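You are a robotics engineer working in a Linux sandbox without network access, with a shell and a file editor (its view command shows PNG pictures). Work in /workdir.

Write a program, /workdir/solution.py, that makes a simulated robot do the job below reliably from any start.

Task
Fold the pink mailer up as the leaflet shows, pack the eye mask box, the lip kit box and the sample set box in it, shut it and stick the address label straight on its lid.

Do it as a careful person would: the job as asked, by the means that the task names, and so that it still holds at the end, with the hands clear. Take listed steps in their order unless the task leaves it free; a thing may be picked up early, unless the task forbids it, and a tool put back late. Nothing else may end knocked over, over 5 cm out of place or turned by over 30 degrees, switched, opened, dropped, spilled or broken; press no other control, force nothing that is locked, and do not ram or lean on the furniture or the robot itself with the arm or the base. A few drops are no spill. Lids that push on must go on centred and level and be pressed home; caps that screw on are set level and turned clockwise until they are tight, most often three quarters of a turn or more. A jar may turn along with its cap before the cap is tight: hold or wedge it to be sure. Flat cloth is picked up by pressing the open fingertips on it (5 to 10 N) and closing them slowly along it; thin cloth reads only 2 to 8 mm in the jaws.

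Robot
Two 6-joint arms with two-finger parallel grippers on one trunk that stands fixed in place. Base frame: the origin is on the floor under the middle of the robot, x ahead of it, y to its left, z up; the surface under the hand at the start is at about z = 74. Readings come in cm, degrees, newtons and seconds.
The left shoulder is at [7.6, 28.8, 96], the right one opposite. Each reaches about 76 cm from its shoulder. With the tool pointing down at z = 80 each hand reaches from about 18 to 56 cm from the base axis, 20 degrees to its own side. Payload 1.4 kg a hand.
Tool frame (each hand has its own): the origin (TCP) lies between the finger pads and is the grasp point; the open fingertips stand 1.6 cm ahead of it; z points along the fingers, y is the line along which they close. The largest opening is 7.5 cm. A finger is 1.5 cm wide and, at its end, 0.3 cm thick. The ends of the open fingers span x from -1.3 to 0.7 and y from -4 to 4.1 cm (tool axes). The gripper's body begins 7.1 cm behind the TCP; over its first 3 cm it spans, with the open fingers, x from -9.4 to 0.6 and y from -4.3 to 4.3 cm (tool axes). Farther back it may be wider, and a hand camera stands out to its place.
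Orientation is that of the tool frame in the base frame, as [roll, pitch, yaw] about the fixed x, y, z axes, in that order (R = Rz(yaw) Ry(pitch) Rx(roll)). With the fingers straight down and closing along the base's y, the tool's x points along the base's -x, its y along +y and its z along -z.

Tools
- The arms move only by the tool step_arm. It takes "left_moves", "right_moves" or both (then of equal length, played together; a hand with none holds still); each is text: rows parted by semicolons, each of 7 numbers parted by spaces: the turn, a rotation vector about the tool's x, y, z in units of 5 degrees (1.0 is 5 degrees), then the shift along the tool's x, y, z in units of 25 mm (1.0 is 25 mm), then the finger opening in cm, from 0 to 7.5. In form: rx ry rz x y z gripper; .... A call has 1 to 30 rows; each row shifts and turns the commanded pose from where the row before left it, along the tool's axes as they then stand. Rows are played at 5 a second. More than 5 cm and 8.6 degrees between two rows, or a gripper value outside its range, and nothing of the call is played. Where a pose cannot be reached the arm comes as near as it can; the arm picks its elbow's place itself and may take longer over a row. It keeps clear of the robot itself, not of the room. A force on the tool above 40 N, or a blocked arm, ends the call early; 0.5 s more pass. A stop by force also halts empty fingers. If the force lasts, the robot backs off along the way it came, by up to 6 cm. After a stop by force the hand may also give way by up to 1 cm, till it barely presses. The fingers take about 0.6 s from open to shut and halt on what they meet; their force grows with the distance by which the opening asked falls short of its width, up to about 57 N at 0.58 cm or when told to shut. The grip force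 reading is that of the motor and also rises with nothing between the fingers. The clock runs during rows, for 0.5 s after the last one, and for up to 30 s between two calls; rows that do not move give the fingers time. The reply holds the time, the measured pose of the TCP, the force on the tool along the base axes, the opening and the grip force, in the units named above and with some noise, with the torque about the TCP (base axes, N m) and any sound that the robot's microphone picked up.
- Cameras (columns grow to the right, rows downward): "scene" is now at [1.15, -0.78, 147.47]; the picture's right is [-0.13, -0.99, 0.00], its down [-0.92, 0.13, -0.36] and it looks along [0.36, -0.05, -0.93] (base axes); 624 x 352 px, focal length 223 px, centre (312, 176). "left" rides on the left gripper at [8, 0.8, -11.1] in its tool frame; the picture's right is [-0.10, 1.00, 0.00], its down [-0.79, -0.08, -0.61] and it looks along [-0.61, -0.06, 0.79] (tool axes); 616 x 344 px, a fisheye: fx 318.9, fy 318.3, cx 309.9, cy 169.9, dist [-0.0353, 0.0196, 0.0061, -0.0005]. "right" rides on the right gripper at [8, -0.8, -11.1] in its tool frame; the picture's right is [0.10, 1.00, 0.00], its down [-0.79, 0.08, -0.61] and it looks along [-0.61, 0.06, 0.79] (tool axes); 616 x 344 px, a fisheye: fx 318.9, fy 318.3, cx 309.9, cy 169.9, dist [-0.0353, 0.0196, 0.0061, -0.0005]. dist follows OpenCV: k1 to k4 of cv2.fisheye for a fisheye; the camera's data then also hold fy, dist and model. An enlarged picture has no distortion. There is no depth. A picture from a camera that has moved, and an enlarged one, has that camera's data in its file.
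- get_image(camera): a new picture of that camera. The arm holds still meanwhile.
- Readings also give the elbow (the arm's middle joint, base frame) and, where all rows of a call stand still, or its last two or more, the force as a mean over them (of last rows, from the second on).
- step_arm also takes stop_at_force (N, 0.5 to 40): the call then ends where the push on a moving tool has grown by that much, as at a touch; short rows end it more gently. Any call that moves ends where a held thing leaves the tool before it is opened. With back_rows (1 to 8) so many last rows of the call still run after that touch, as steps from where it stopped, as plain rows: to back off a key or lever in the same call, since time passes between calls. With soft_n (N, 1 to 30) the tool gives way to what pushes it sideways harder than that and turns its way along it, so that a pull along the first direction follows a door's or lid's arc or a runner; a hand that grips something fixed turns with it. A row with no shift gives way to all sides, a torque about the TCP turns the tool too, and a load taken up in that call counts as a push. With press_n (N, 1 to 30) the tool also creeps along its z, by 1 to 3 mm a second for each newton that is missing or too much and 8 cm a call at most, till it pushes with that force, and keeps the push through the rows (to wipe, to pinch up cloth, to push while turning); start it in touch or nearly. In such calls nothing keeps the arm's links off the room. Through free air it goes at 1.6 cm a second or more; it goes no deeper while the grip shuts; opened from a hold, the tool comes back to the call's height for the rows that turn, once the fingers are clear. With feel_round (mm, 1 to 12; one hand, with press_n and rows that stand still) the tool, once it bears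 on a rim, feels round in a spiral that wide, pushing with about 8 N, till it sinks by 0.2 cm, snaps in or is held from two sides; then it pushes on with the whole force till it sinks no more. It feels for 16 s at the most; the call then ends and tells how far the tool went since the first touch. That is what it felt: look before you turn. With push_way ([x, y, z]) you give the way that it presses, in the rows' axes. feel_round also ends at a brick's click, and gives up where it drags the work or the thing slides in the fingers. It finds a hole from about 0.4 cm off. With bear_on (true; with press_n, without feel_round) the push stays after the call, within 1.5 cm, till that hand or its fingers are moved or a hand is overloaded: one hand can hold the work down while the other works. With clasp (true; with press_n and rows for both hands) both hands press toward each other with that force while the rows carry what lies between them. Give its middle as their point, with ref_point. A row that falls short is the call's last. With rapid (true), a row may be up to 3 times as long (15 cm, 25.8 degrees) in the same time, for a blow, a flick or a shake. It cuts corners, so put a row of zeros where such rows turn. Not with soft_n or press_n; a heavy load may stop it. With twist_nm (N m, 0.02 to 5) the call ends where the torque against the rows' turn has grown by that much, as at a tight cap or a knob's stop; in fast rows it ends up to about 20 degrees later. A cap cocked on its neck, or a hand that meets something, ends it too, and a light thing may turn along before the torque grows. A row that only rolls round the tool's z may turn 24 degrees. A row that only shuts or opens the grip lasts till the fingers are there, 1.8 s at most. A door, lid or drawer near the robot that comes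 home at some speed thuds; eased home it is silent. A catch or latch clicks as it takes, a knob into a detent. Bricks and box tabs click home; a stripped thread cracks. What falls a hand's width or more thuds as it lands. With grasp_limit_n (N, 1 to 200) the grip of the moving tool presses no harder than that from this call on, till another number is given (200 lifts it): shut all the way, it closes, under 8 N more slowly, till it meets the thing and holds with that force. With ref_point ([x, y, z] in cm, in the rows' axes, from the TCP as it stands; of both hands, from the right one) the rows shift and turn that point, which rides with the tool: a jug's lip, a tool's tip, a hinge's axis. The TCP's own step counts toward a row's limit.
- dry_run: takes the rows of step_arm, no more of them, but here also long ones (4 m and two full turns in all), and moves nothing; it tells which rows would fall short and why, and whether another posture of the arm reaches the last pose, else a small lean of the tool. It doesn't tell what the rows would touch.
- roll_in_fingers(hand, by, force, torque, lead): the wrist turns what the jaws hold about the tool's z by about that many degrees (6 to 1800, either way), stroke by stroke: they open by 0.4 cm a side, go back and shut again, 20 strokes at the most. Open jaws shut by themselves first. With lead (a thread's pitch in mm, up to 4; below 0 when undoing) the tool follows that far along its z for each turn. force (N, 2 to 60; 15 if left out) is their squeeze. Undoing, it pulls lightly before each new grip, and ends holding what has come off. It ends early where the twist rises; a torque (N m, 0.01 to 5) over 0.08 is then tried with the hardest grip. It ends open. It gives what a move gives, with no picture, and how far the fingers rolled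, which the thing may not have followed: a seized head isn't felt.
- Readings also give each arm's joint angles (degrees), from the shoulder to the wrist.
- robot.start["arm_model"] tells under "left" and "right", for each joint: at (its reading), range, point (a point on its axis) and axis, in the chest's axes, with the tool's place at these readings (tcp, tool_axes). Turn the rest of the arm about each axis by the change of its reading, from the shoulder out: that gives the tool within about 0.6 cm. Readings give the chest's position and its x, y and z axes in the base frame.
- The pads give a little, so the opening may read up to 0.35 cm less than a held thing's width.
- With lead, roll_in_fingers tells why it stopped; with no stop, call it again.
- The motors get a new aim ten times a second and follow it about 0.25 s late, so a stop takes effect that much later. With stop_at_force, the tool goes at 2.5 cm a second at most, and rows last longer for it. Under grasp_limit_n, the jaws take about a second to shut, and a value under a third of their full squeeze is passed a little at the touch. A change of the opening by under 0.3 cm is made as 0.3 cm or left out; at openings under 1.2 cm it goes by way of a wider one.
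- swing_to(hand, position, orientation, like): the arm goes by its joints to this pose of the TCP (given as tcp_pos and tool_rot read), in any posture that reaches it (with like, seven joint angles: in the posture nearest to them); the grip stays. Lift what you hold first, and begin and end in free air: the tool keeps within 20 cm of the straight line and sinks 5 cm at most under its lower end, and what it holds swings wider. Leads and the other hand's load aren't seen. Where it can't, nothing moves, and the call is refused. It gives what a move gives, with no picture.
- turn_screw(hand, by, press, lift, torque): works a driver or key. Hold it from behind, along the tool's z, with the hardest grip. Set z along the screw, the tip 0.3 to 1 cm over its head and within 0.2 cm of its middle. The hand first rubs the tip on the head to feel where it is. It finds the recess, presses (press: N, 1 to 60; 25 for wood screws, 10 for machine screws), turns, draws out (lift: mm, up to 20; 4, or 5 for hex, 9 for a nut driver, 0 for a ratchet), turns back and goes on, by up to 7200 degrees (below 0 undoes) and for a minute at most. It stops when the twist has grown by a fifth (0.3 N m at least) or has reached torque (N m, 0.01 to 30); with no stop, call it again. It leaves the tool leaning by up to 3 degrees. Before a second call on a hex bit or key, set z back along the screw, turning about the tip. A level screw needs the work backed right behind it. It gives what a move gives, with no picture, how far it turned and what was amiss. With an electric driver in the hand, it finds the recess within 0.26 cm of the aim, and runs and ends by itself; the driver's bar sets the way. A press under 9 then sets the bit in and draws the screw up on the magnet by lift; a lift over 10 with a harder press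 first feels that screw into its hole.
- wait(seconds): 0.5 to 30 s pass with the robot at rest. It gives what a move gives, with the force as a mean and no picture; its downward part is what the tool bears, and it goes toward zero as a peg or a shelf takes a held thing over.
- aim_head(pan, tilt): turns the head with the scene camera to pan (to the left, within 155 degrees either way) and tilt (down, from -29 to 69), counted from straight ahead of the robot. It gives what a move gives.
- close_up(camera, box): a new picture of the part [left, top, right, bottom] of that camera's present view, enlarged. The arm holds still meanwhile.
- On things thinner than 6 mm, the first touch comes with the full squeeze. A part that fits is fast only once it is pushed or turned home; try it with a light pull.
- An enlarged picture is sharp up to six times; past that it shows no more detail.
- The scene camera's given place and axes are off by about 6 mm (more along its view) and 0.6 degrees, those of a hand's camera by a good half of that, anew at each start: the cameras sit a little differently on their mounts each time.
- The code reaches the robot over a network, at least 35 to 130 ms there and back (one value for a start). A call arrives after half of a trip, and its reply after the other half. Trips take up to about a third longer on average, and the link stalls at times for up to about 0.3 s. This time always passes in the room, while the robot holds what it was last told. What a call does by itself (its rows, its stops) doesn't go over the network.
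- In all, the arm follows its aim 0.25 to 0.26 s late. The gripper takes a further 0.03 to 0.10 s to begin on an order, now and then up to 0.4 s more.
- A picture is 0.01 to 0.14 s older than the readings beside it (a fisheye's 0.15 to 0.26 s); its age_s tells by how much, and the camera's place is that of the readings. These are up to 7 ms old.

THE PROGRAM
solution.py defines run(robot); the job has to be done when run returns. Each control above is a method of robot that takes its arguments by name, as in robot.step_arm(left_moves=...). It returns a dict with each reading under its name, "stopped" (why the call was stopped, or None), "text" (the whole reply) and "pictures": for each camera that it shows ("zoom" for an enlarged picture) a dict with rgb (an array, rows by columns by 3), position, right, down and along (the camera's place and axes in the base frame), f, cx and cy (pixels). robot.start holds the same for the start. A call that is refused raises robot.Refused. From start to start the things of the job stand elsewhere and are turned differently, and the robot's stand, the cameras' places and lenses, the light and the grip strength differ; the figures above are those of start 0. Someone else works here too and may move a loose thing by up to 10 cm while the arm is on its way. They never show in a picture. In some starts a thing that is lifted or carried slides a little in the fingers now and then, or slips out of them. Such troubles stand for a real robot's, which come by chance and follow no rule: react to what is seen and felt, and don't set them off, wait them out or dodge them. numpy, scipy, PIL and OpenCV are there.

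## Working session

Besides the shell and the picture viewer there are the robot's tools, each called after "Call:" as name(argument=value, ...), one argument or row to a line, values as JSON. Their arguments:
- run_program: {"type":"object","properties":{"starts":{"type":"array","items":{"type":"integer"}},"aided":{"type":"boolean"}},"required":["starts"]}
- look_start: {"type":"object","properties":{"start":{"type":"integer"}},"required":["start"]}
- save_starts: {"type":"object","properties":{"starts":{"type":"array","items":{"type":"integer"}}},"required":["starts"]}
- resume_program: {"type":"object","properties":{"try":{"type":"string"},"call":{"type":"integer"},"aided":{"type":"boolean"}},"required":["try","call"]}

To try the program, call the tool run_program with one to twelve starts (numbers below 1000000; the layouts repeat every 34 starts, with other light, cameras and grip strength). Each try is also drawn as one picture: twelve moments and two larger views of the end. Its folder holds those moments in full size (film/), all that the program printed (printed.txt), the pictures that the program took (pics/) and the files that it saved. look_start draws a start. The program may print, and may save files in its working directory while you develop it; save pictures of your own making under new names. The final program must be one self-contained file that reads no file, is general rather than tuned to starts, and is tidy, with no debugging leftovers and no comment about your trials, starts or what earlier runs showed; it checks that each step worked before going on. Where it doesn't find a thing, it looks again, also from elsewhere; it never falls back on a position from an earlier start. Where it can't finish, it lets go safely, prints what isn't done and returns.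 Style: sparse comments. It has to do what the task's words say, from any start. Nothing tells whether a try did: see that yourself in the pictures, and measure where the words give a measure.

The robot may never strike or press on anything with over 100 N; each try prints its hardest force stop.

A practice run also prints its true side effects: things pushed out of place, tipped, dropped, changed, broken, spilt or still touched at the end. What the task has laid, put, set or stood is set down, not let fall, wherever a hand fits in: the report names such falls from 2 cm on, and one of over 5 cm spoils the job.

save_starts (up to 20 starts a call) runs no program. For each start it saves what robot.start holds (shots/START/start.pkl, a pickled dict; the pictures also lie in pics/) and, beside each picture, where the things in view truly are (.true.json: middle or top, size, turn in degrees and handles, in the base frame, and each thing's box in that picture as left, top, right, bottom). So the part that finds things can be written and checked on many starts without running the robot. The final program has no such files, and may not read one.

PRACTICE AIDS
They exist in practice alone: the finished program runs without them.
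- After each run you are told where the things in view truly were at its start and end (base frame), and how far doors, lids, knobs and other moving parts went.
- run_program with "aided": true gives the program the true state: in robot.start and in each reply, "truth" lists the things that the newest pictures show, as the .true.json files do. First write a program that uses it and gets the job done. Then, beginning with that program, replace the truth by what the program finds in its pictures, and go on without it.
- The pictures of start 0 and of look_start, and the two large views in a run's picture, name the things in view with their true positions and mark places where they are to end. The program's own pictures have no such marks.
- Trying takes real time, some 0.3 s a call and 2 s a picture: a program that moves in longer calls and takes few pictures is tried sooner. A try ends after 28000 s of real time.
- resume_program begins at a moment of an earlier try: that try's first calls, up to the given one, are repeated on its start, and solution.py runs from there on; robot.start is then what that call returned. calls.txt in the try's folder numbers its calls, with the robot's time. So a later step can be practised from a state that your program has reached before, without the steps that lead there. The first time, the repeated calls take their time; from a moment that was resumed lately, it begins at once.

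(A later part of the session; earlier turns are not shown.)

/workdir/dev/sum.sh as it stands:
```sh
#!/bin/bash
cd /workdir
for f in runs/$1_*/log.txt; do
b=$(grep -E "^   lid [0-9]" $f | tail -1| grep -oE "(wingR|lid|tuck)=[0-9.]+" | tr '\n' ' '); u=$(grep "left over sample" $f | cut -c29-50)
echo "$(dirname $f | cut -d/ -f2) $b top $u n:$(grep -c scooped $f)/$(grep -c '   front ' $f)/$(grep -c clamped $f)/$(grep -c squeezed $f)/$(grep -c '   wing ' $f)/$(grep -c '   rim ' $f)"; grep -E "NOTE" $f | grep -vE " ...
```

Call:
run_program(
  starts=[136,137,138,139,140,141,143,144,145,146,147,148],
)

```text
start 136: the program ran to its end; ended at 766 s after 384 calls; force stops 0; side effects: none; picture: runs/120_start136/film.png
truly, at the start (base frame, cm): pink mailer middle [30.8, 7.3, 74.1], turned -103.0 degrees; eye mask box middle [32.4, -26.6, 74.8], turned 145.0 degrees; pink mailer inside top [31.2, 7.2, 74.3], turned -103.0 degrees; lip kit box middle [26.0, -43.5, 74.8], turned -168.0 degrees; sample set box middle [51.3, -22.8, 74.8], turned -83.0 degrees; address label middle [21.4, 38.8, 81.5], turned -83.0 degrees; pink mailer back wall middle [39.7, 5.3, 74.1], turned to -0.0 degrees (shut 90.0, open 0.0); pink mailer front wall middle [22.0, 9.2, 74.1], turned to 0.0 degrees (shut 90.0, open 0.0); pink mailer left outer wall middle [33.5, 19.5, 74.1], turned to -0.0 degrees (shut 90.0, open 0.0); pink mailer left back ear middle [42.1, 16.7, 74.1], turned to 0.0 degrees (shut 90.0, open 0.0); pink mailer right outer wall middle [28.1, -4.9, 74.1], turned to -0.0 degrees (shut 90.0, open 0.0); pink mailer right back ear middle [37.0, -6.0, 74.1], turned to 0.0 degrees (shut 90.0, open 0.0); pink mailer left front ear middle [24.7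, 20.6, 74.1], turned to -0.0 degrees (shut 90.0, open 0.0); pink mailer left wall top middle [34.3, 22.9, 74.1], turned to 0.0 degrees (shut 90.0, open 0.0); pink mailer right front ear middle [19.6, -2.1, 74.1], turned to -0.0 degrees (shut 90.0, open 0.0); pink mailer lid middle [48.4, 3.4, 74.1], turned to -0.0 degrees (shut 90.0, open 0.0)
truly, at the end (base frame, cm): pink mailer middle [46.1, 0.0, 74.1], turned -96.0 degrees; address label middle [45.5, -2.2, 80.4], turned -96.0 degrees; label feeder middle [25.3, 39.4, 77.7], turned -81.0 degrees; mailer leaflet middle [58.4, 41.2, 87.3], turned -90.0 degrees
truly, parts that move: pink mailer back wall turns from 90 (shut) to 0 (open) degrees: -0 at the start, -1 to 137.3 on the way, 90.9 at the end; pink mailer front wall turns from 90 (shut) to 0 (open) degrees: 0 at the start, 0 to 89.5 on the way, 89.5 at the end; pink mailer left outer wall turns from 90 (shut) to 0 (open) degrees: -0 at the start, -0 to 90.4 on the way, 89.6 at the end; pink mailer left back ear turns from 90 (shut) to 0 (open) degrees: 0 at the start, -1.1 to 158.7 on the way, 89.5 at the end; pink mailer right outer wall turns from 90 (shut) to 0 (open) degrees: -0 at the start, -3.5 to 90.4 on the way, 89.6 at the end; pink mailer right back ear turns from 90 (shut) to 0 (open) degrees: 0 at the start, 0 to 143.8 on the way, 89.5 at the end; pink mailer left front ear turns from 90 (shut) to 0 (open) degrees: -0 at the start, -0 to 159.2 on the way, 89.8 at the end; pink mailer left wall top turns from 90 (shut) to 0 (open) degrees: 0 at the start, 0 to 99.3 on the way, 83.5 at the end
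DONE

start 137: the program ran to its end; ended at 662 s after 307 calls; force stops 0; side effects: none; picture: runs/120_start137/film.png
truly, at the start (base frame, cm): pink mailer middle [44.4, 11.6, 74.1], turned -94.0 degrees; eye mask box middle [35.6, -21.2, 74.8], turned -5.0 degrees; pink mailer inside top [44.8, 11.5, 74.3], turned -94.0 degrees; lip kit box middle [52.6, -33.5, 74.8], turned 164.0 degrees; sample set box middle [53.6, -12.2, 74.8], turned -136.0 degrees; address label middle [38.1, 45.4, 81.5], turned -112.0 degrees; pink mailer right front ear middle [34.7, 0.7, 74.1], turned to -0.0 degrees (shut 90.0, open 0.0); pink mailer right inner wall middle [42.9, -7.8, 74.1], turned to 0.0 degrees (shut 90.0, open 0.0); pink mailer right wall top middle [43.2, -4.4, 74.1], turned to 0.0 degrees (shut 90.0, open 0.0); pink mailer right outer wall middle [43.5, -0.9, 74.1], turned to -0.0 degrees (shut 90.0, open 0.0); pink mailer front wall middle [35.4, 12.3, 74.1], turned to 0.0 degrees (shut 90.0, open 0.0); pink mailer left front ear middle [36.4, 23.8, 74.1], turned to -0.0 degrees (shut 90.0, open 0.0); pink mailer right back ear middle [52.4, -0.7, 74.1], turned to 0.0 degrees (shut 90.0, open 0.0); pink mailer left outer wall middle [45.4, 24.0, 74.1], turned to -0.0 degrees (shut 90.0, open 0.0); pink mailer left wall top middle [45.7, 27.5, 74.1], turned to 0.0 degrees (shut 90.0, open 0.0); pink mailer back wall middle [53.5, 10.9, 74.1], turned to -0.0 degrees (shut 90.0, open 0.0)
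truly, at the end (base frame, cm): pink mailer middle [46.4, -0.1, 74.1], turned -100.0 degrees; address label middle [45.9, -2.1, 80.4], turned -100.0 degrees; label feeder middle [41.4, 44.0, 77.7], turned -112.0 degrees; mailer leaflet middle [62.6, 51.8, 87.3], turned -88.0 degrees; pink mailer right wall top middle [44.8, -9.0, 80.5], turned to 81.8 degrees (shut 90.0, open 0.0)
truly, parts that move: pink mailer right front ear turns from 90 (shut) to 0 (open) degrees: -0 at the start, -0 to 172 on the way, 89.5 at the end; pink mailer right inner wall turns from 90 (shut) to 0 (open) degrees: 0 at the start, 0 to 105.6 on the way, 97.5 at the end; pink mailer right wall top turns from 90 (shut) to 0 (open) degrees: 0 at the start, -0.1 to 99.1 on the way, 81.8 at the end; pink mailer right outer wall turns from 90 (shut) to 0 (open) degrees: -0 at the start, -2 to 90.4 on the way, 89.6 at the end; pink mailer front wall turns from 90 (shut) to 0 (open) degrees: 0 at the start, 0 to 89.5 on the way, 89.4 at the end; pink mailer left front ear turns from 90 (shut) to 0 (open) degrees: -0 at the start, -0 to 160.4 on the way, 89.9 at the end; pink mailer right back ear turns from 90 (shut) to 0 (open) degrees: 0 at the start, -0.3 to 149.9 on the way, 89.5 at the end; pink mailer left outer wall turns from 90 (shut) to 0 (open) degrees: -0 at the start, -0 to 90.5 on the way, 89.7 at the end
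DONE

start 138: the program ran to its end; ended at 649 s after 308 calls; force stops 0; side effects: none; picture: runs/120_start138/film.png
truly, at the start (base frame, cm): pink mailer middle [37.9, -0.3, 74.1], turned -75.0 degrees; eye mask box middle [31.5, -22.7, 74.8], turned -128.0 degrees; pink mailer inside top [38.3, -0.2, 74.3], turned -75.0 degrees; lip kit box middle [46.2, -30.4, 74.8], turned -76.0 degrees; sample set box middle [66.7, -17.3, 74.8], turned 161.0 degrees; address label middle [47.0, 41.1, 81.5], turned -82.0 degrees; pink mailer left outer wall middle [34.7, 11.8, 74.1], turned to -0.0 degrees (shut 90.0, open 0.0); pink mailer left front ear middle [26.3, 8.7, 74.1], turned to -0.0 degrees (shut 90.0, open 0.0); pink mailer left wall top middle [33.8, 15.2, 74.1], turned to 0.0 degrees (shut 90.0, open 0.0); pink mailer left inner wall middle [33.0, 18.5, 74.1], turned to 0.0 degrees (shut 90.0, open 0.0); pink mailer front wall middle [29.2, -2.6, 74.1], turned to 0.0 degrees (shut 90.0, open 0.0); pink mailer left back ear middle [43.6, 13.2, 74.1], turned to 0.0 degrees (shut 90.0, open 0.0); pink mailer back wall middle [46.7, 2.0, 74.1], turned to -0.0 degrees (shut 90.0, open 0.0); pink mailer right front ear middle [32.2, -13.8, 74.1], turned to -0.0 degrees (shut 90.0, open 0.0); pink mailer right outer wall middle [41.1, -12.4, 74.1], turned to -0.0 degrees (shut 90.0, open 0.0); pink mailer left lid wing middle [52.6, 14.5, 74.1], turned to 0.0 degrees (shut 90.0, open 0.0)
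truly, at the end (base frame, cm): pink mailer middle [42.8, 6.8, 74.1], turned -82.0 degrees; address label middle [43.1, 4.9, 80.4], turned -82.0 degrees; label feeder middle [50.6, 41.6, 77.7], turned -82.0 degrees; pink mailer left wall top middle [41.6, 15.7, 80.5], turned to 82.5 degrees (shut 90.0, open 0.0); pink mailer left front ear middle [38.3, 15.3, 77.2], turned to 89.5 degrees (shut 90.0, open 0.0); pink mailer left outer wall middle [41.5, 16.1, 77.3], turned to 89.6 degrees (shut 90.0, open 0.0); pink mailer left inner wall middle [41.6, 15.4, 77.4], turned to 96.8 degrees (shut 90.0, open 0.0); pink mailer left lid wing middle [41.8, 14.4, 77.9], turned to 103.2 degrees (shut 90.0, open 0.0)
truly, parts that move: pink mailer left outer wall turns from 90 (shut) to 0 (open) degrees: -0 at the start, -0 to 90.4 on the way, 89.6 at the end; pink mailer left front ear turns from 90 (shut) to 0 (open) degrees: -0 at the start, -0 to 156.9 on the way, 89.5 at the end; pink mailer left wall top turns from 90 (shut) to 0 (open) degrees: 0 at the start, 0 to 99.4 on the way, 82.5 at the end; pink mailer left inner wall turns from 90 (shut) to 0 (open) degrees: 0 at the start, 0 to 104.1 on the way, 96.8 at the end; pink mailer front wall turns from 90 (shut) to 0 (open) degrees: 0 at the start, 0 to 89.5 on the way, 89.4 at the end; pink mailer left back ear turns from 90 (shut) to 0 (open) degrees: 0 at the start, -0.7 to 157.1 on the way, 89.5 at the end; pink mailer back wall turns from 90 (shut) to 0 (open) degrees: -0 at the start, -1.1 to 137.5 on the way, 91 at the end; pink mailer right front ear turns from 90 (shut) to 0 (open) degrees: -0 at the start, -0 to 172 on the way, 89.5 at the end
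DONE

start 139: the program ran to its end; ended at 759 s after 359 calls; force stops 0; side effects: none; picture: runs/120_start139/film.png
truly, at the start (base frame, cm): pink mailer middle [41.5, 2.6, 74.1], turned 124.0 degrees; eye mask box middle [24.2, -31.2, 74.8], turned 8.0 degrees; pink mailer inside top [41.2, 2.4, 74.3], turned 124.0 degrees; lip kit box middle [45.0, -27.3, 74.8], turned -180.0 degrees; sample set box middle [55.2, -24.7, 74.8], turned -53.0 degrees; address label middle [29.7, 32.4, 81.5], turned -87.0 degrees; pink mailer right outer wall middle [34.6, 13.1, 74.1], turned to -0.0 degrees (shut 90.0, open 0.0); pink mailer left lid wing middle [32.3, -16.1, 74.1], turned to 0.0 degrees (shut 90.0, open 0.0); pink mailer right back ear middle [27.7, 7.4, 74.1], turned to 0.0 degrees (shut 90.0, open 0.0); pink mailer right wall top middle [32.7, 16.0, 74.1], turned to 0.0 degrees (shut 90.0, open 0.0); pink mailer right inner wall middle [30.8, 18.8, 74.1], turned to 0.0 degrees (shut 90.0, open 0.0); pink mailer left back ear middle [40.5, -12.0, 74.1], turned to 0.0 degrees (shut 90.0, open 0.0); pink mailer back wall middle [34.0, -2.4, 74.1], turned to -0.0 degrees (shut 90.0, open 0.0); pink mailer right front ear middle [42.5, 17.2, 74.1], turned to -0.0 degrees (shut 90.0, open 0.0); pink mailer right lid wing middle [20.7, 1.5, 74.1], turned to 0.0 degrees (shut 90.0, open 0.0); pink mailer lid middle [26.5, -7.3, 74.1], turned to -0.0 degrees (shut 90.0, open 0.0)
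truly, at the end (base frame, cm): pink mailer middle [47.1, -0.5, 74.1], turned -99.0 degrees; pink mailer inside top [47.5, -0.6, 74.3], turned -99.0 degrees; address label middle [46.7, -2.5, 80.4], turned -99.0 degrees; label feeder middle [33.3, 32.7, 77.7], turned -87.0 degrees; mailer leaflet middle [58.4, 41.2, 87.3], turned -90.0 degrees; pink mailer right wall top middle [45.6, -9.4, 80.5], turned to 81.0 degrees (shut 90.0, open 0.0)
truly, parts that move: pink mailer right outer wall turns from 90 (shut) to 0 (open) degrees: -0 at the start, -0.3 to 90.4 on the way, 89.6 at the end; pink mailer left lid wing turns from 90 (shut) to 0 (open) degrees: 0 at the start, -6.2 to 172 on the way, 102.9 at the end; pink mailer right back ear turns from 90 (shut) to 0 (open) degrees: 0 at the start, -1.7 to 155.5 on the way, 89.5 at the end; pink mailer right wall top turns from 90 (shut) to 0 (open) degrees: 0 at the start, -0.1 to 98.9 on the way, 81 at the end; pink mailer right inner wall turns from 90 (shut) to 0 (open) degrees: 0 at the start, 0 to 108.3 on the way, 98.2 at the end; pink mailer left back ear turns from 90 (shut) to 0 (open) degrees: 0 at the start, -0.1 to 168.7 on the way, 90 at the end; pink mailer back wall turns from 90 (shut) to 0 (open) degrees: -0 at the start, -1.1 to 138.2 on the way, 91 at the end; pink mailer right front ear turns from 90 (shut) to 0 (open) degrees: -0 at the start, -0 to 172 on the way, 89.6 at the end
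DONE

start 140: the program ran to its end; ended at 675 s after 322 calls; force stops 0; side effects: none; picture: runs/120_start140/film.png
truly, at the start (base frame, cm): pink mailer middle [36.6, -5.0, 74.1], turned -91.0 degrees; eye mask box middle [46.0, -43.1, 74.8], turned -52.0 degrees; pink mailer inside top [37.0, -5.0, 74.3], turned -91.0 degrees; lip kit box middle [29.1, -38.5, 74.8], turned -45.0 degrees; sample set box middle [51.3, -26.4, 74.8], turned 76.0 degrees; address label middle [39.3, 32.5, 81.5], turned -111.0 degrees; pink mailer front wall middle [27.6, -4.9, 74.1], turned to 0.0 degrees (shut 90.0, open 0.0); pink mailer left front ear middle [27.9, 6.7, 74.1], turned to -0.0 degrees (shut 90.0, open 0.0); pink mailer left outer wall middle [36.9, 7.5, 74.1], turned to -0.0 degrees (shut 90.0, open 0.0); pink mailer left wall top middle [36.9, 11.0, 74.1], turned to 0.0 degrees (shut 90.0, open 0.0); pink mailer right front ear middle [27.5, -16.5, 74.1], turned to -0.0 degrees (shut 90.0, open 0.0); pink mailer left inner wall middle [37.0, 14.4, 74.1], turned to 0.0 degrees (shut 90.0, open 0.0); pink mailer right inner wall middle [36.3, -24.4, 74.1], turned to 0.0 degrees (shut 90.0, open 0.0); pink mailer right wall top middle [36.4, -21.0, 74.1], turned to 0.0 degrees (shut 90.0, open 0.0); pink mailer back wall middle [45.7, -5.2, 74.1], turned to -0.0 degrees (shut 90.0, open 0.0); pink mailer left back ear middle [45.8, 6.4, 74.1], turned to 0.0 degrees (shut 90.0, open 0.0)
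truly, at the end (base frame, cm): pink mailer middle [44.3, 6.7, 74.1], turned -81.0 degrees; address label middle [45.2, 5.2, 80.4], turned -80.0 degrees; label feeder middle [42.6, 31.2, 77.7], turned -111.0 degrees; pink mailer left wall top middle [42.9, 15.6, 80.5], turned to 85.3 degrees (shut 90.0, open 0.0); pink mailer left front ear middle [39.6, 15.1, 77.2], turned to 89.5 degrees (shut 90.0, open 0.0); pink mailer left outer wall middle [42.9, 16.0, 77.3], turned to 89.6 degrees (shut 90.0, open 0.0); pink mailer left inner wall middle [43.0, 15.3, 77.4], turned to 94.0 degrees (shut 90.0, open 0.0); pink mailer left lid wing middle [43.2, 14.3, 77.9], turned to 103.0 degrees (shut 90.0, open 0.0); mailer leaflet middle [63.4, 36.2, 87.3], turned -90.0 degrees
truly, parts that move: pink mailer front wall turns from 90 (shut) to 0 (open) degrees: 0 at the start, 0 to 89.5 on the way, 89.3 at the end; pink mailer left front ear turns from 90 (shut) to 0 (open) degrees: -0 at the start, -0.4 to 150.4 on the way, 89.5 at the end; pink mailer left outer wall turns from 90 (shut) to 0 (open) degrees: -0 at the start, -0 to 90.6 on the way, 89.6 at the end; pink mailer left wall top turns from 90 (shut) to 0 (open) degrees: 0 at the start, 0 to 99.5 on the way, 85.3 at the end; pink mailer right front ear turns from 90 (shut) to 0 (open) degrees: -0 at the start, -0 to 172 on the way, 89.5 at the end; pink mailer left inner wall turns from 90 (shut) to 0 (open) degrees: 0 at the start, 0 to 102.2 on the way, 94 at the end; pink mailer right inner wall turns from 90 (shut) to 0 (open) degrees: 0 at the start, 0 to 106.9 on the way, 98.2 at the end; pink mailer right wall top turns from 90 (shut) to 0 (open) degrees: 0 at the start, 0 to 99.2 on the way, 81.1 at the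 end
DONE

start 141: the program ran to its end; ended at 696 s after 330 calls; force stops 0; side effects: none; picture: runs/120_start141/film.png
truly, at the start (base frame, cm): pink mailer middle [33.0, -2.2, 74.1], turned -109.0 degrees; eye mask box middle [24.2, -36.3, 74.8], turned 22.0 degrees; pink mailer inside top [33.3, -2.3, 74.3], turned -109.0 degrees; lip kit box middle [36.4, -29.7, 74.8], turned -155.0 degrees; sample set box middle [53.1, -34.4, 74.8], turned -57.0 degrees; address label middle [30.9, 36.2, 81.5], turned -103.0 degrees; pink mailer left front ear middle [28.2, 11.7, 74.1], turned to -0.0 degrees (shut 90.0, open 0.0); pink mailer front wall middle [24.4, 0.7, 74.1], turned to 0.0 degrees (shut 90.0, open 0.0); pink mailer left outer wall middle [37.0, 9.7, 74.1], turned to -0.0 degrees (shut 90.0, open 0.0); pink mailer left wall top middle [38.1, 13.0, 74.1], turned to 0.0 degrees (shut 90.0, open 0.0); pink mailer left inner wall middle [39.2, 16.2, 74.1], turned to 0.0 degrees (shut 90.0, open 0.0); pink mailer right front ear middle [20.8, -10.3, 74.1], turned to -0.0 degrees (shut 90.0, open 0.0); pink mailer left back ear middle [45.1, 6.0, 74.1], turned to 0.0 degrees (shut 90.0, open 0.0); pink mailer back wall middle [41.5, -5.1, 74.1], turned to -0.0 degrees (shut 90.0, open 0.0); pink mailer right inner wall middle [26.7, -20.6, 74.1], turned to 0.0 degrees (shut 90.0, open 0.0); pink mailer right outer wall middle [29.0, -14.0, 74.1], turned to -0.0 degrees (shut 90.0, open 0.0)
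truly, at the end (base frame, cm): pink mailer middle [42.4, -2.1, 74.1], turned -99.0 degrees; address label middle [41.8, -3.9, 80.4], turned -98.0 degrees; label feeder middle [34.3, 35.3, 77.7], turned -103.0 degrees; mailer leaflet middle [58.3, 33.0, 87.3], turned -89.0 degrees; pink mailer right wall top middle [41.1, -11.1, 80.5], turned to 83.8 degrees (shut 90.0, open 0.0); pink mailer right front ear middle [37.8, -10.5, 77.2], turned to 89.9 degrees (shut 90.0, open 0.0); pink mailer right outer wall middle [41.0, -11.4, 77.3], turned to 89.6 degrees (shut 90.0, open 0.0); pink mailer right inner wall middle [41.1, -10.7, 77.4], turned to 95.5 degrees (shut 90.0, open 0.0); pink mailer right lid wing middle [41.4, -9.7, 77.9], turned to 103.1 degrees (shut 90.0, open 0.0)
truly, parts that move: pink mailer left front ear turns from 90 (shut) to 0 (open) degrees: -0 at the start, -0 to 164.5 on the way, 90 at the end; pink mailer front wall turns from 90 (shut) to 0 (open) degrees: 0 at the start, 0 to 90.6 on the way, 89.4 at the end; pink mailer left outer wall turns from 90 (shut) to 0 (open) degrees: -0 at the start, -0 to 90.6 on the way, 89.6 at the end; pink mailer left wall top turns from 90 (shut) to 0 (open) degrees: 0 at the start, 0 to 98.6 on the way, 85.5 at the end; pink mailer left inner wall turns from 90 (shut) to 0 (open) degrees: 0 at the start, 0 to 100.6 on the way, 93.8 at the end; pink mailer right front ear turns from 90 (shut) to 0 (open) degrees: -0 at the start, -0 to 172 on the way, 89.9 at the end; pink mailer left back ear turns from 90 (shut) to 0 (open) degrees: 0 at the start, 0 to 163.9 on the way, 90.1 at the end; pink mailer back wall turns from 90 (shut) to 0 (open) degrees: -0 at the start, -1.5 to 137.6 on the way, 90.8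 at the end
DONE

start 143: the program ran to its end; ended at 713 s after 327 calls; force stops 0; side effects: none; picture: runs/120_start143/film.png
truly, at the start (base frame, cm): pink mailer middle [31.3, 10.9, 74.1], turned -86.0 degrees; eye mask box middle [51.9, -9.0, 74.8], turned -11.0 degrees; pink mailer inside top [31.7, 10.9, 74.3], turned -86.0 degrees; lip kit box middle [30.5, -30.5, 74.8], turned -5.0 degrees; sample set box middle [45.9, -24.3, 74.8], turned -78.0 degrees; address label middle [39.5, 49.3, 81.5], turned -55.0 degrees; pink mailer left back ear middle [39.4, 23.1, 74.1], turned to 0.0 degrees (shut 90.0, open 0.0); pink mailer left outer wall middle [30.4, 23.3, 74.1], turned to -0.0 degrees (shut 90.0, open 0.0); pink mailer left wall top middle [30.2, 26.8, 74.1], turned to 0.0 degrees (shut 90.0, open 0.0); pink mailer left inner wall middle [29.9, 30.2, 74.1], turned to 0.0 degrees (shut 90.0, open 0.0); pink mailer back wall middle [40.3, 11.5, 74.1], turned to -0.0 degrees (shut 90.0, open 0.0); pink mailer left lid wing middle [48.5, 22.6, 74.1], turned to 0.0 degrees (shut 90.0, open 0.0); pink mailer left front ear middle [21.6, 21.8, 74.1], turned to -0.0 degrees (shut 90.0, open 0.0); pink mailer lid middle [49.2, 12.1, 74.1], turned to -0.0 degrees (shut 90.0, open 0.0); pink mailer front wall middle [22.3, 10.2, 74.1], turned to 0.0 degrees (shut 90.0, open 0.0); pink mailer right back ear middle [41.0, -0.1, 74.1], turned to 0.0 degrees (shut 90.0, open 0.0)
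truly, at the end (base frame, cm): pink mailer middle [43.4, 6.9, 74.1], turned -79.0 degrees; address label middle [43.8, 4.9, 80.4], turned -80.0 degrees; label feeder middle [42.4, 51.3, 77.7], turned -55.0 degrees; pink mailer left wall top middle [41.8, 15.8, 80.5], turned to 81.4 degrees (shut 90.0, open 0.0); pink mailer left outer wall middle [41.7, 16.1, 77.3], turned to 89.6 degrees (shut 90.0, open 0.0); pink mailer left inner wall middle [41.8, 15.4, 77.5], turned to 97.9 degrees (shut 90.0, open 0.0); pink mailer left lid wing middle [42.1, 14.5, 77.9], turned to 103.1 degrees (shut 90.0, open 0.0); mailer leaflet middle [62.8, 52.1, 87.3], turned -89.0 degrees
truly, parts that move: pink mailer left back ear turns from 90 (shut) to 0 (open) degrees: 0 at the start, -1.2 to 160.8 on the way, 89.5 at the end; pink mailer left outer wall turns from 90 (shut) to 0 (open) degrees: -0 at the start, -0 to 90.5 on the way, 89.6 at the end; pink mailer left wall top turns from 90 (shut) to 0 (open) degrees: 0 at the start, 0 to 98.9 on the way, 81.4 at the end; pink mailer left inner wall turns from 90 (shut) to 0 (open) degrees: 0 at the start, 0 to 103.8 on the way, 97.9 at the end; pink mailer back wall turns from 90 (shut) to 0 (open) degrees: -0 at the start, -1.1 to 137.4 on the way, 91 at the end; pink mailer left lid wing turns from 90 (shut) to 0 (open) degrees: 0 at the start, -1.3 to 172 on the way, 103.1 at the end; pink mailer left front ear turns from 90 (shut) to 0 (open) degrees: -0 at the start, -0 to 163.7 on the way, 89.6 at the end; pink mailer lid turns from 90 (shut) to 0 (open) degrees: -0 at the start, -6.4 to 91.3 on the way, 91.3 at the end
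DONE

start 144: the program ran to its end; ended at 701 s after 322 calls; force stops 0; side effects: none; picture: runs/120_start144/film.png
truly, at the start (base frame, cm): pink mailer middle [46.8, -4.6, 74.1], turned -7.0 degrees; eye mask box middle [30.7, -37.2, 74.8], turned -133.0 degrees; pink mailer inside top [46.9, -4.2, 74.3], turned -7.0 degrees; lip kit box middle [44.9, -32.1, 74.8], turned 125.0 degrees; sample set box middle [34.8, -22.1, 74.8], turned 162.0 degrees; address label middle [37.2, 43.9, 81.5], turned -91.0 degrees; pink mailer left inner wall middle [27.6, -2.4, 74.1], turned to 0.0 degrees (shut 90.0, open 0.0); pink mailer left back ear middle [36.3, 5.5, 74.1], turned to 0.0 degrees (shut 90.0, open 0.0); pink mailer left wall top middle [31.0, -2.8, 74.1], turned to 0.0 degrees (shut 90.0, open 0.0); pink mailer left outer wall middle [34.4, -3.2, 74.1], turned to -0.0 degrees (shut 90.0, open 0.0); pink mailer left front ear middle [34.3, -12.2, 74.1], turned to -0.0 degrees (shut 90.0, open 0.0); pink mailer left lid wing middle [38.4, 14.5, 74.1], turned to 0.0 degrees (shut 90.0, open 0.0); pink mailer front wall middle [45.8, -13.6, 74.1], turned to 0.0 degrees (shut 90.0, open 0.0); pink mailer back wall middle [47.9, 4.4, 74.1], turned to -0.0 degrees (shut 90.0, open 0.0); pink mailer lid middle [48.9, 13.2, 74.1], turned to -0.0 degrees (shut 90.0, open 0.0); pink mailer tuck flap middle [49.9, 21.7, 74.1], turned to -0.0 degrees (shut 90.0, open 0.0)
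truly, at the end (base frame, cm): pink mailer middle [47.7, -0.7, 74.1], turned -98.0 degrees; address label middle [47.2, -2.8, 80.4], turned -98.0 degrees; label feeder middle [40.7, 43.9, 77.7], turned -91.0 degrees; mailer leaflet middle [62.2, 46.7, 87.3], turned -88.0 degrees; pink mailer right wall top middle [46.5, -9.6, 80.5], turned to 83.3 degrees (shut 90.0, open 0.0)
truly, parts that move: pink mailer left inner wall turns from 90 (shut) to 0 (open) degrees: 0 at the start, 0 to 106.5 on the way, 97.8 at the end; pink mailer left back ear turns from 90 (shut) to 0 (open) degrees: 0 at the start, -0.3 to 166.4 on the way, 89.9 at the end; pink mailer left wall top turns from 90 (shut) to 0 (open) degrees: 0 at the start, 0 to 96.9 on the way, 81.5 at the end; pink mailer left outer wall turns from 90 (shut) to 0 (open) degrees: -0 at the start, -0 to 90.4 on the way, 89.6 at the end; pink mailer left front ear turns from 90 (shut) to 0 (open) degrees: -0 at the start, -0 to 155.3 on the way, 89.7 at the end; pink mailer left lid wing turns from 90 (shut) to 0 (open) degrees: 0 at the start, -1.3 to 172 on the way, 103 at the end; pink mailer front wall turns from 90 (shut) to 0 (open) degrees: 0 at the start, 0 to 89.5 on the way, 89.4 at the end; pink mailer back wall turns from 90 (shut) to 0 (open) degrees: -0 at the start, -1.2 to 138.6 on the way, 90.8 at the end
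DONE

start 145: the program ran to its end; ended at 665 s after 328 calls; force stops 0; side effects: none; picture: runs/120_start145/film.png
truly, at the start (base frame, cm): pink mailer middle [43.9, 5.1, 74.1], turned -77.0 degrees; eye mask box middle [36.2, -18.3, 74.8], turned 75.0 degrees; pink mailer inside top [44.3, 5.2, 74.3], turned -77.0 degrees; lip kit box middle [49.4, -34.8, 74.8], turned 86.0 degrees; sample set box middle [58.5, -29.7, 74.8], turned 117.0 degrees; address label middle [43.5, 49.9, 81.5], turned -95.0 degrees; pink mailer left front ear middle [32.6, 14.5, 74.1], turned to -0.0 degrees (shut 90.0, open 0.0); pink mailer front wall middle [35.1, 3.1, 74.1], turned to 0.0 degrees (shut 90.0, open 0.0); pink mailer left outer wall middle [41.1, 17.3, 74.1], turned to -0.0 degrees (shut 90.0, open 0.0); pink mailer left wall top middle [40.4, 20.7, 74.1], turned to 0.0 degrees (shut 90.0, open 0.0); pink mailer left inner wall middle [39.6, 24.0, 74.1], turned to 0.0 degrees (shut 90.0, open 0.0); pink mailer right front ear middle [37.7, -8.2, 74.1], turned to -0.0 degrees (shut 90.0, open 0.0); pink mailer left back ear middle [50.0, 18.4, 74.1], turned to 0.0 degrees (shut 90.0, open 0.0); pink mailer back wall middle [52.7, 7.1, 74.1], turned to -0.0 degrees (shut 90.0, open 0.0); pink mailer right outer wall middle [46.6, -7.1, 74.1], turned to -0.0 degrees (shut 90.0, open 0.0); pink mailer right wall top middle [47.4, -10.5, 74.1], turned to 0.0 degrees (shut 90.0, open 0.0)
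truly, at the end (base frame, cm): pink mailer middle [46.8, 0.3, 74.1], turned -97.0 degrees; address label middle [46.3, -1.6, 80.4], turned -97.0 degrees; label feeder middle [47.0, 49.6, 77.7], turned -95.0 degrees; pink mailer right wall top middle [45.7, -8.7, 80.5], turned to 80.7 degrees (shut 90.0, open 0.0)
truly, parts that move: pink mailer left front ear turns from 90 (shut) to 0 (open) degrees: -0 at the start, -0 to 164.7 on the way, 89.7 at the end; pink mailer front wall turns from 90 (shut) to 0 (open) degrees: 0 at the start, 0 to 90.1 on the way, 89.4 at the end; pink mailer left outer wall turns from 90 (shut) to 0 (open) degrees: -0 at the start, -0 to 90.4 on the way, 89.6 at the end; pink mailer left wall top turns from 90 (shut) to 0 (open) degrees: 0 at the start, 0 to 99.2 on the way, 82 at the end; pink mailer left inner wall turns from 90 (shut) to 0 (open) degrees: 0 at the start, 0 to 105.7 on the way, 97.3 at the end; pink mailer right front ear turns from 90 (shut) to 0 (open) degrees: -0 at the start, -0 to 172 on the way, 89.5 at the end; pink mailer left back ear turns from 90 (shut) to 0 (open) degrees: 0 at the start, -0.9 to 155 on the way, 89.5 at the end; pink mailer back wall turns from 90 (shut) to 0 (open) degrees: -0 at the start, -1.3 to 136.6 on the way, 91 at the end
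DONE

start 146: the program ran to its end; ended at 700 s after 343 calls; force stops 0; side effects: none; picture: runs/120_start146/film.png
truly, at the start (base frame, cm): pink mailer middle [34.0, 19.6, 74.1], turned -98.0 degrees; eye mask box middle [31.1, -13.4, 74.8], turned 109.0 degrees; pink mailer inside top [34.4, 19.6, 74.3], turned -98.0 degrees; lip kit box middle [32.4, -26.3, 74.8], turned -60.0 degrees; sample set box middle [54.7, -2.1, 74.8], turned 85.0 degrees; address label middle [34.7, 56.2, 81.5], turned -57.0 degrees; pink mailer left outer wall middle [35.8, 32.0, 74.1], turned to -0.0 degrees (shut 90.0, open 0.0); pink mailer back wall middle [42.9, 18.3, 74.1], turned to -0.0 degrees (shut 90.0, open 0.0); pink mailer front wall middle [25.1, 20.9, 74.1], turned to -0.0 degrees (shut 90.0, open 0.0); pink mailer left back ear middle [44.5, 29.8, 74.1], turned to 0.0 degrees (shut 90.0, open 0.0); pink mailer left wall top middle [36.3, 35.4, 74.1], turned to 0.0 degrees (shut 90.0, open 0.0); pink mailer left front ear middle [26.9, 32.4, 74.1], turned to -0.0 degrees (shut 90.0, open 0.0); pink mailer right inner wall middle [31.1, 0.4, 74.1], turned to 0.0 degrees (shut 90.0, open 0.0); pink mailer right wall top middle [31.6, 3.8, 74.1], turned to 0.0 degrees (shut 90.0, open 0.0); pink mailer left inner wall middle [36.8, 38.8, 74.1], turned to 0.0 degrees (shut 90.0, open 0.0); pink mailer right outer wall middle [32.1, 7.2, 74.1], turned to -0.0 degrees (shut 90.0, open 0.0)
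truly, at the end (base frame, cm): pink mailer middle [43.1, 5.9, 74.1], turned -83.0 degrees; address label middle [43.3, 3.7, 80.4], turned -83.0 degrees; label feeder middle [37.7, 58.1, 77.7], turned -57.0 degrees; pink mailer left wall top middle [41.9, 14.8, 80.5], turned to 81.6 degrees (shut 90.0, open 0.0); pink mailer left outer wall middle [41.9, 15.2, 77.3], turned to 89.6 degrees (shut 90.0, open 0.0); pink mailer left inner wall middle [42.0, 14.4, 77.4], turned to 97.6 degrees (shut 90.0, open 0.0); pink mailer left lid wing middle [42.2, 13.5, 77.9], turned to 103.1 degrees (shut 90.0, open 0.0); mailer leaflet middle [63.2, 56.1, 87.3], turned -86.0 degrees
truly, parts that move: pink mailer left outer wall turns from 90 (shut) to 0 (open) degrees: -0 at the start, -0 to 90.4 on the way, 89.6 at the end; pink mailer back wall turns from 90 (shut) to 0 (open) degrees: -0 at the start, -0.3 to 137.9 on the way, 90.8 at the end; pink mailer front wall turns from 90 (shut) to 0 (open) degrees: -0 at the start, -0 to 89.5 on the way, 89.4 at the end; pink mailer left back ear turns from 90 (shut) to 0 (open) degrees: 0 at the start, -1.2 to 170.4 on the way, 89.5 at the end; pink mailer left wall top turns from 90 (shut) to 0 (open) degrees: 0 at the start, 0 to 88.6 on the way, 81.6 at the end; pink mailer left front ear turns from 90 (shut) to 0 (open) degrees: -0 at the start, -0 to 148.8 on the way, 89.5 at the end; pink mailer right inner wall turns from 90 (shut) to 0 (open) degrees: 0 at the start, 0 to 109 on the way, 98.3 at the end; pink mailer right wall top turns from 90 (shut) to 0 (open) degrees: 0 at the start, 0 to 99.3 on the way, 81 at the end
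DONE

start 147: the program ran to its end; ended at 656 s after 318 calls; force stops 0; side effects: none; picture: runs/120_start147/film.png
truly, at the start (base frame, cm): pink mailer middle [31.9, 8.6, 74.1], turned -102.0 degrees; eye mask box middle [34.5, -26.2, 74.8], turned 163.0 degrees; pink mailer inside top [32.3, 8.5, 74.3], turned -102.0 degrees; lip kit box middle [38.7, -14.8, 74.8], turned -117.0 degrees; sample set box middle [58.5, -19.5, 74.8], turned -55.0 degrees; address label middle [25.1, 46.1, 81.5], turned -114.0 degrees; pink mailer right wall top middle [28.5, -7.1, 74.1], turned to 0.0 degrees (shut 90.0, open 0.0); pink mailer right inner wall middle [27.8, -10.4, 74.1], turned to 0.0 degrees (shut 90.0, open 0.0); pink mailer right outer wall middle [29.3, -3.7, 74.1], turned to -0.0 degrees (shut 90.0, open 0.0); pink mailer right back ear middle [38.2, -4.7, 74.1], turned to 0.0 degrees (shut 90.0, open 0.0); pink mailer right front ear middle [20.7, -0.9, 74.1], turned to -0.0 degrees (shut 90.0, open 0.0); pink mailer left outer wall middle [34.5, 20.8, 74.1], turned to -0.0 degrees (shut 90.0, open 0.0); pink mailer front wall middle [23.1, 10.5, 74.1], turned to 0.0 degrees (shut 90.0, open 0.0); pink mailer left front ear middle [25.6, 21.8, 74.1], turned to -0.0 degrees (shut 90.0, open 0.0); pink mailer right lid wing middle [47.3, -5.5, 74.1], turned to 0.0 degrees (shut 90.0, open 0.0); pink mailer left wall top middle [35.3, 24.2, 74.1], turned to 0.0 degrees (shut 90.0, open 0.0)
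truly, at the end (base frame, cm): pink mailer middle [46.2, -0.5, 74.1], turned -99.0 degrees; address label middle [45.8, -2.5, 80.4], turned -99.0 degrees; label feeder middle [28.3, 44.6, 77.7], turned -114.0 degrees; mailer leaflet middle [56.0, 46.1, 87.3], turned -93.0 degrees; pink mailer right wall top middle [44.8, -9.5, 80.5], turned to 81.4 degrees (shut 90.0, open 0.0)
truly, parts that move: pink mailer right wall top turns from 90 (shut) to 0 (open) degrees: 0 at the start, 0 to 99.3 on the way, 81.4 at the end; pink mailer right inner wall turns from 90 (shut) to 0 (open) degrees: 0 at the start, 0 to 103.9 on the way, 97.9 at the end; pink mailer right outer wall turns from 90 (shut) to 0 (open) degrees: -0 at the start, -2.2 to 90.4 on the way, 89.6 at the end; pink mailer right back ear turns from 90 (shut) to 0 (open) degrees: 0 at the start, -0.4 to 144.7 on the way, 89.5 at the end; pink mailer right front ear turns from 90 (shut) to 0 (open) degrees: -0 at the start, -0 to 172 on the way, 89.5 at the end; pink mailer left outer wall turns from 90 (shut) to 0 (open) degrees: -0 at the start, -0 to 90.4 on the way, 90.3 at the end; pink mailer front wall turns from 90 (shut) to 0 (open) degrees: 0 at the start, 0 to 89.5 on the way, 89.4 at the end; pink mailer left front ear turns from 90 (shut) to 0 (open) degrees: -0 at the start, -0 to 147.2 on the way, 90 at the end
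DONE

start 148: the program ran to its end; ended at 693 s after 362 calls; force stops 0; side effects: none; picture: runs/120_start148/film.png
truly, at the start (base frame, cm): pink mailer middle [38.6, 5.5, 74.1], turned -127.0 degrees; eye mask box middle [31.8, -35.0, 74.8], turned -57.0 degrees; pink mailer inside top [38.9, 5.2, 74.3], turned -127.0 degrees; lip kit box middle [45.5, -26.2, 74.8], turned 126.0 degrees; sample set box middle [32.3, -23.3, 74.8], turned -89.0 degrees; address label middle [23.9, 45.1, 81.5], turned -78.0 degrees; pink mailer front wall middle [31.4, 10.9, 74.1], turned to 0.0 degrees (shut 90.0, open 0.0); pink mailer right back ear middle [38.7, -9.2, 74.1], turned to 0.0 degrees (shut 90.0, open 0.0); pink mailer left front ear middle [38.5, 20.1, 74.1], turned to -0.0 degrees (shut 90.0, open 0.0); pink mailer right inner wall middle [26.9, -10.0, 74.1], turned to 0.0 degrees (shut 90.0, open 0.0); pink mailer right lid wing middle [46.7, -13.8, 74.1], turned to 0.0 degrees (shut 90.0, open 0.0); pink mailer right front ear middle [24.5, 1.5, 74.1], turned to -0.0 degrees (shut 90.0, open 0.0); pink mailer right wall top middle [29.0, -7.3, 74.1], turned to 0.0 degrees (shut 90.0, open 0.0); pink mailer right outer wall middle [31.1, -4.5, 74.1], turned to -0.0 degrees (shut 90.0, open 0.0); pink mailer left outer wall middle [46.1, 15.5, 74.1], turned to -0.0 degrees (shut 90.0, open 0.0); pink mailer left wall top middle [48.2, 18.2, 74.1], turned to 0.0 degrees (shut 90.0, open 0.0)
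truly, at the end (base frame, cm): pink mailer middle [46.9, 0.3, 74.1], turned -97.0 degrees; address label middle [46.7, -1.9, 80.4], turned -96.0 degrees; label feeder middle [27.3, 45.4, 77.7], turned -81.0 degrees; mailer leaflet middle [53.8, 51.1, 87.3], turned -88.0 degrees; pink mailer right wall top middle [45.9, -8.7, 80.5], turned to 86.0 degrees (shut 90.0, open 0.0)
truly, parts that move: pink mailer front wall turns from 90 (shut) to 0 (open) degrees: 0 at the start, 0 to 89.5 on the way, 89.3 at the end; pink mailer right back ear turns from 90 (shut) to 0 (open) degrees: 0 at the start, -0.3 to 153.1 on the way, 89.5 at the end; pink mailer left front ear turns from 90 (shut) to 0 (open) degrees: -0 at the start, -0 to 161.8 on the way, 90.4 at the end; pink mailer right inner wall turns from 90 (shut) to 0 (open) degrees: 0 at the start, 0 to 99.4 on the way, 93.4 at the end; pink mailer right lid wing turns from 90 (shut) to 0 (open) degrees: 0 at the start, -19.4 to 172 on the way, 103.1 at the end; pink mailer right front ear turns from 90 (shut) to 0 (open) degrees: -0 at the start, -0 to 172 on the way, 89.6 at the end; pink mailer right wall top turns from 90 (shut) to 0 (open) degrees: 0 at the start, 0 to 98.6 on the way, 86 at the end; pink mailer right outer wall turns from 90 (shut) to 0 (open) degrees: -0 at the start, -4.5 to 90.4 on the way, 89.6 at the end
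DONE
```

```bash
cd /workdir && dev/sum.sh 120; cat > dev/ends.py <<'E'
import cv2,numpy as np,glob,sys
ims=[]
for d in sorted(glob.glob(f'/workdir/runs/{sys.argv[1]}_*')):
    a=cv2.resize(cv2.imread(sorted(glob.glob(d+'/film/*'))[-1]) if 0 else cv2.imread(d+'/film.png')[410:590,960:1280],(256,144),interpolation=cv2.INTER_AREA)
    b=cv2.resize(cv2.imread(sorted(glob.glob(d+'/pics/*.png'))[-1]),(256,144),interpolation=cv2.INTER_AREA)
    cv2.putText(b,d.split('start')[1],(215,14),0,0.5,(0,255,255),1); ims.append(np.hstack([a,b]))
while len(ims)%3: ims.append(0*ims[0])
cv2.imwrite('/workdir/m1.png',np.vstack([np.hstack(ims[i:i+3]) for i in range(0,len(ims),3)]))
E
python dev/ends.py 120
```

```text
120_start136  top 0.92 [-2.91  2.35  0.8 n:1/2/1/2/2/2
120_start137  top 0.91 [-1.45  2.37  0.8 n:1/2/1/2/2/2
   NOTE 121 left hand out of reach, approached as far as the arm can: row 7 (row 7: the arm would meet the robot's body; short by 0.5 cm and 0.0 degrees)
120_start138  top 0.93 [-1.7   2.45  0.8 n:1/2/1/2/2/2
120_start139  top 0.99 [-2.5   1.95  0.8 n:1/2/1/4/2/2
120_start140  top 1.0 [-1.26  2.51  0.81 n:1/2/1/3/2/2
120_start141  top 1.0 [-1.51  2.26  0.82 n:1/2/1/3/2/2
120_start143  top 0.99 [-1.29  2.48  0.8 n:1/2/1/2/2/2
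120_start144  top 1.0 [-1.2   2.12  0.78 n:1/2/1/2/2/2
120_start145  top 0.92 [-2.01  2.5   0.8 n:1/2/2/2/2/2
120_start146  top 0.98 [-1.62  2.43  0.8 n:1/2/2/3/2/2
120_start147  top 0.95 [-1.55  2.28  0.8 n:1/2/1/2/2/2
   NOTE 133 left hand out of reach, approached as far as the arm can: row 7 (row 7: the arm would meet the robot's body; short by 0.6 cm and 0.0 degrees)
120_start148  top 1.0 [-1.96  2.43  0.78 n:1/2/1/2/2/2
```

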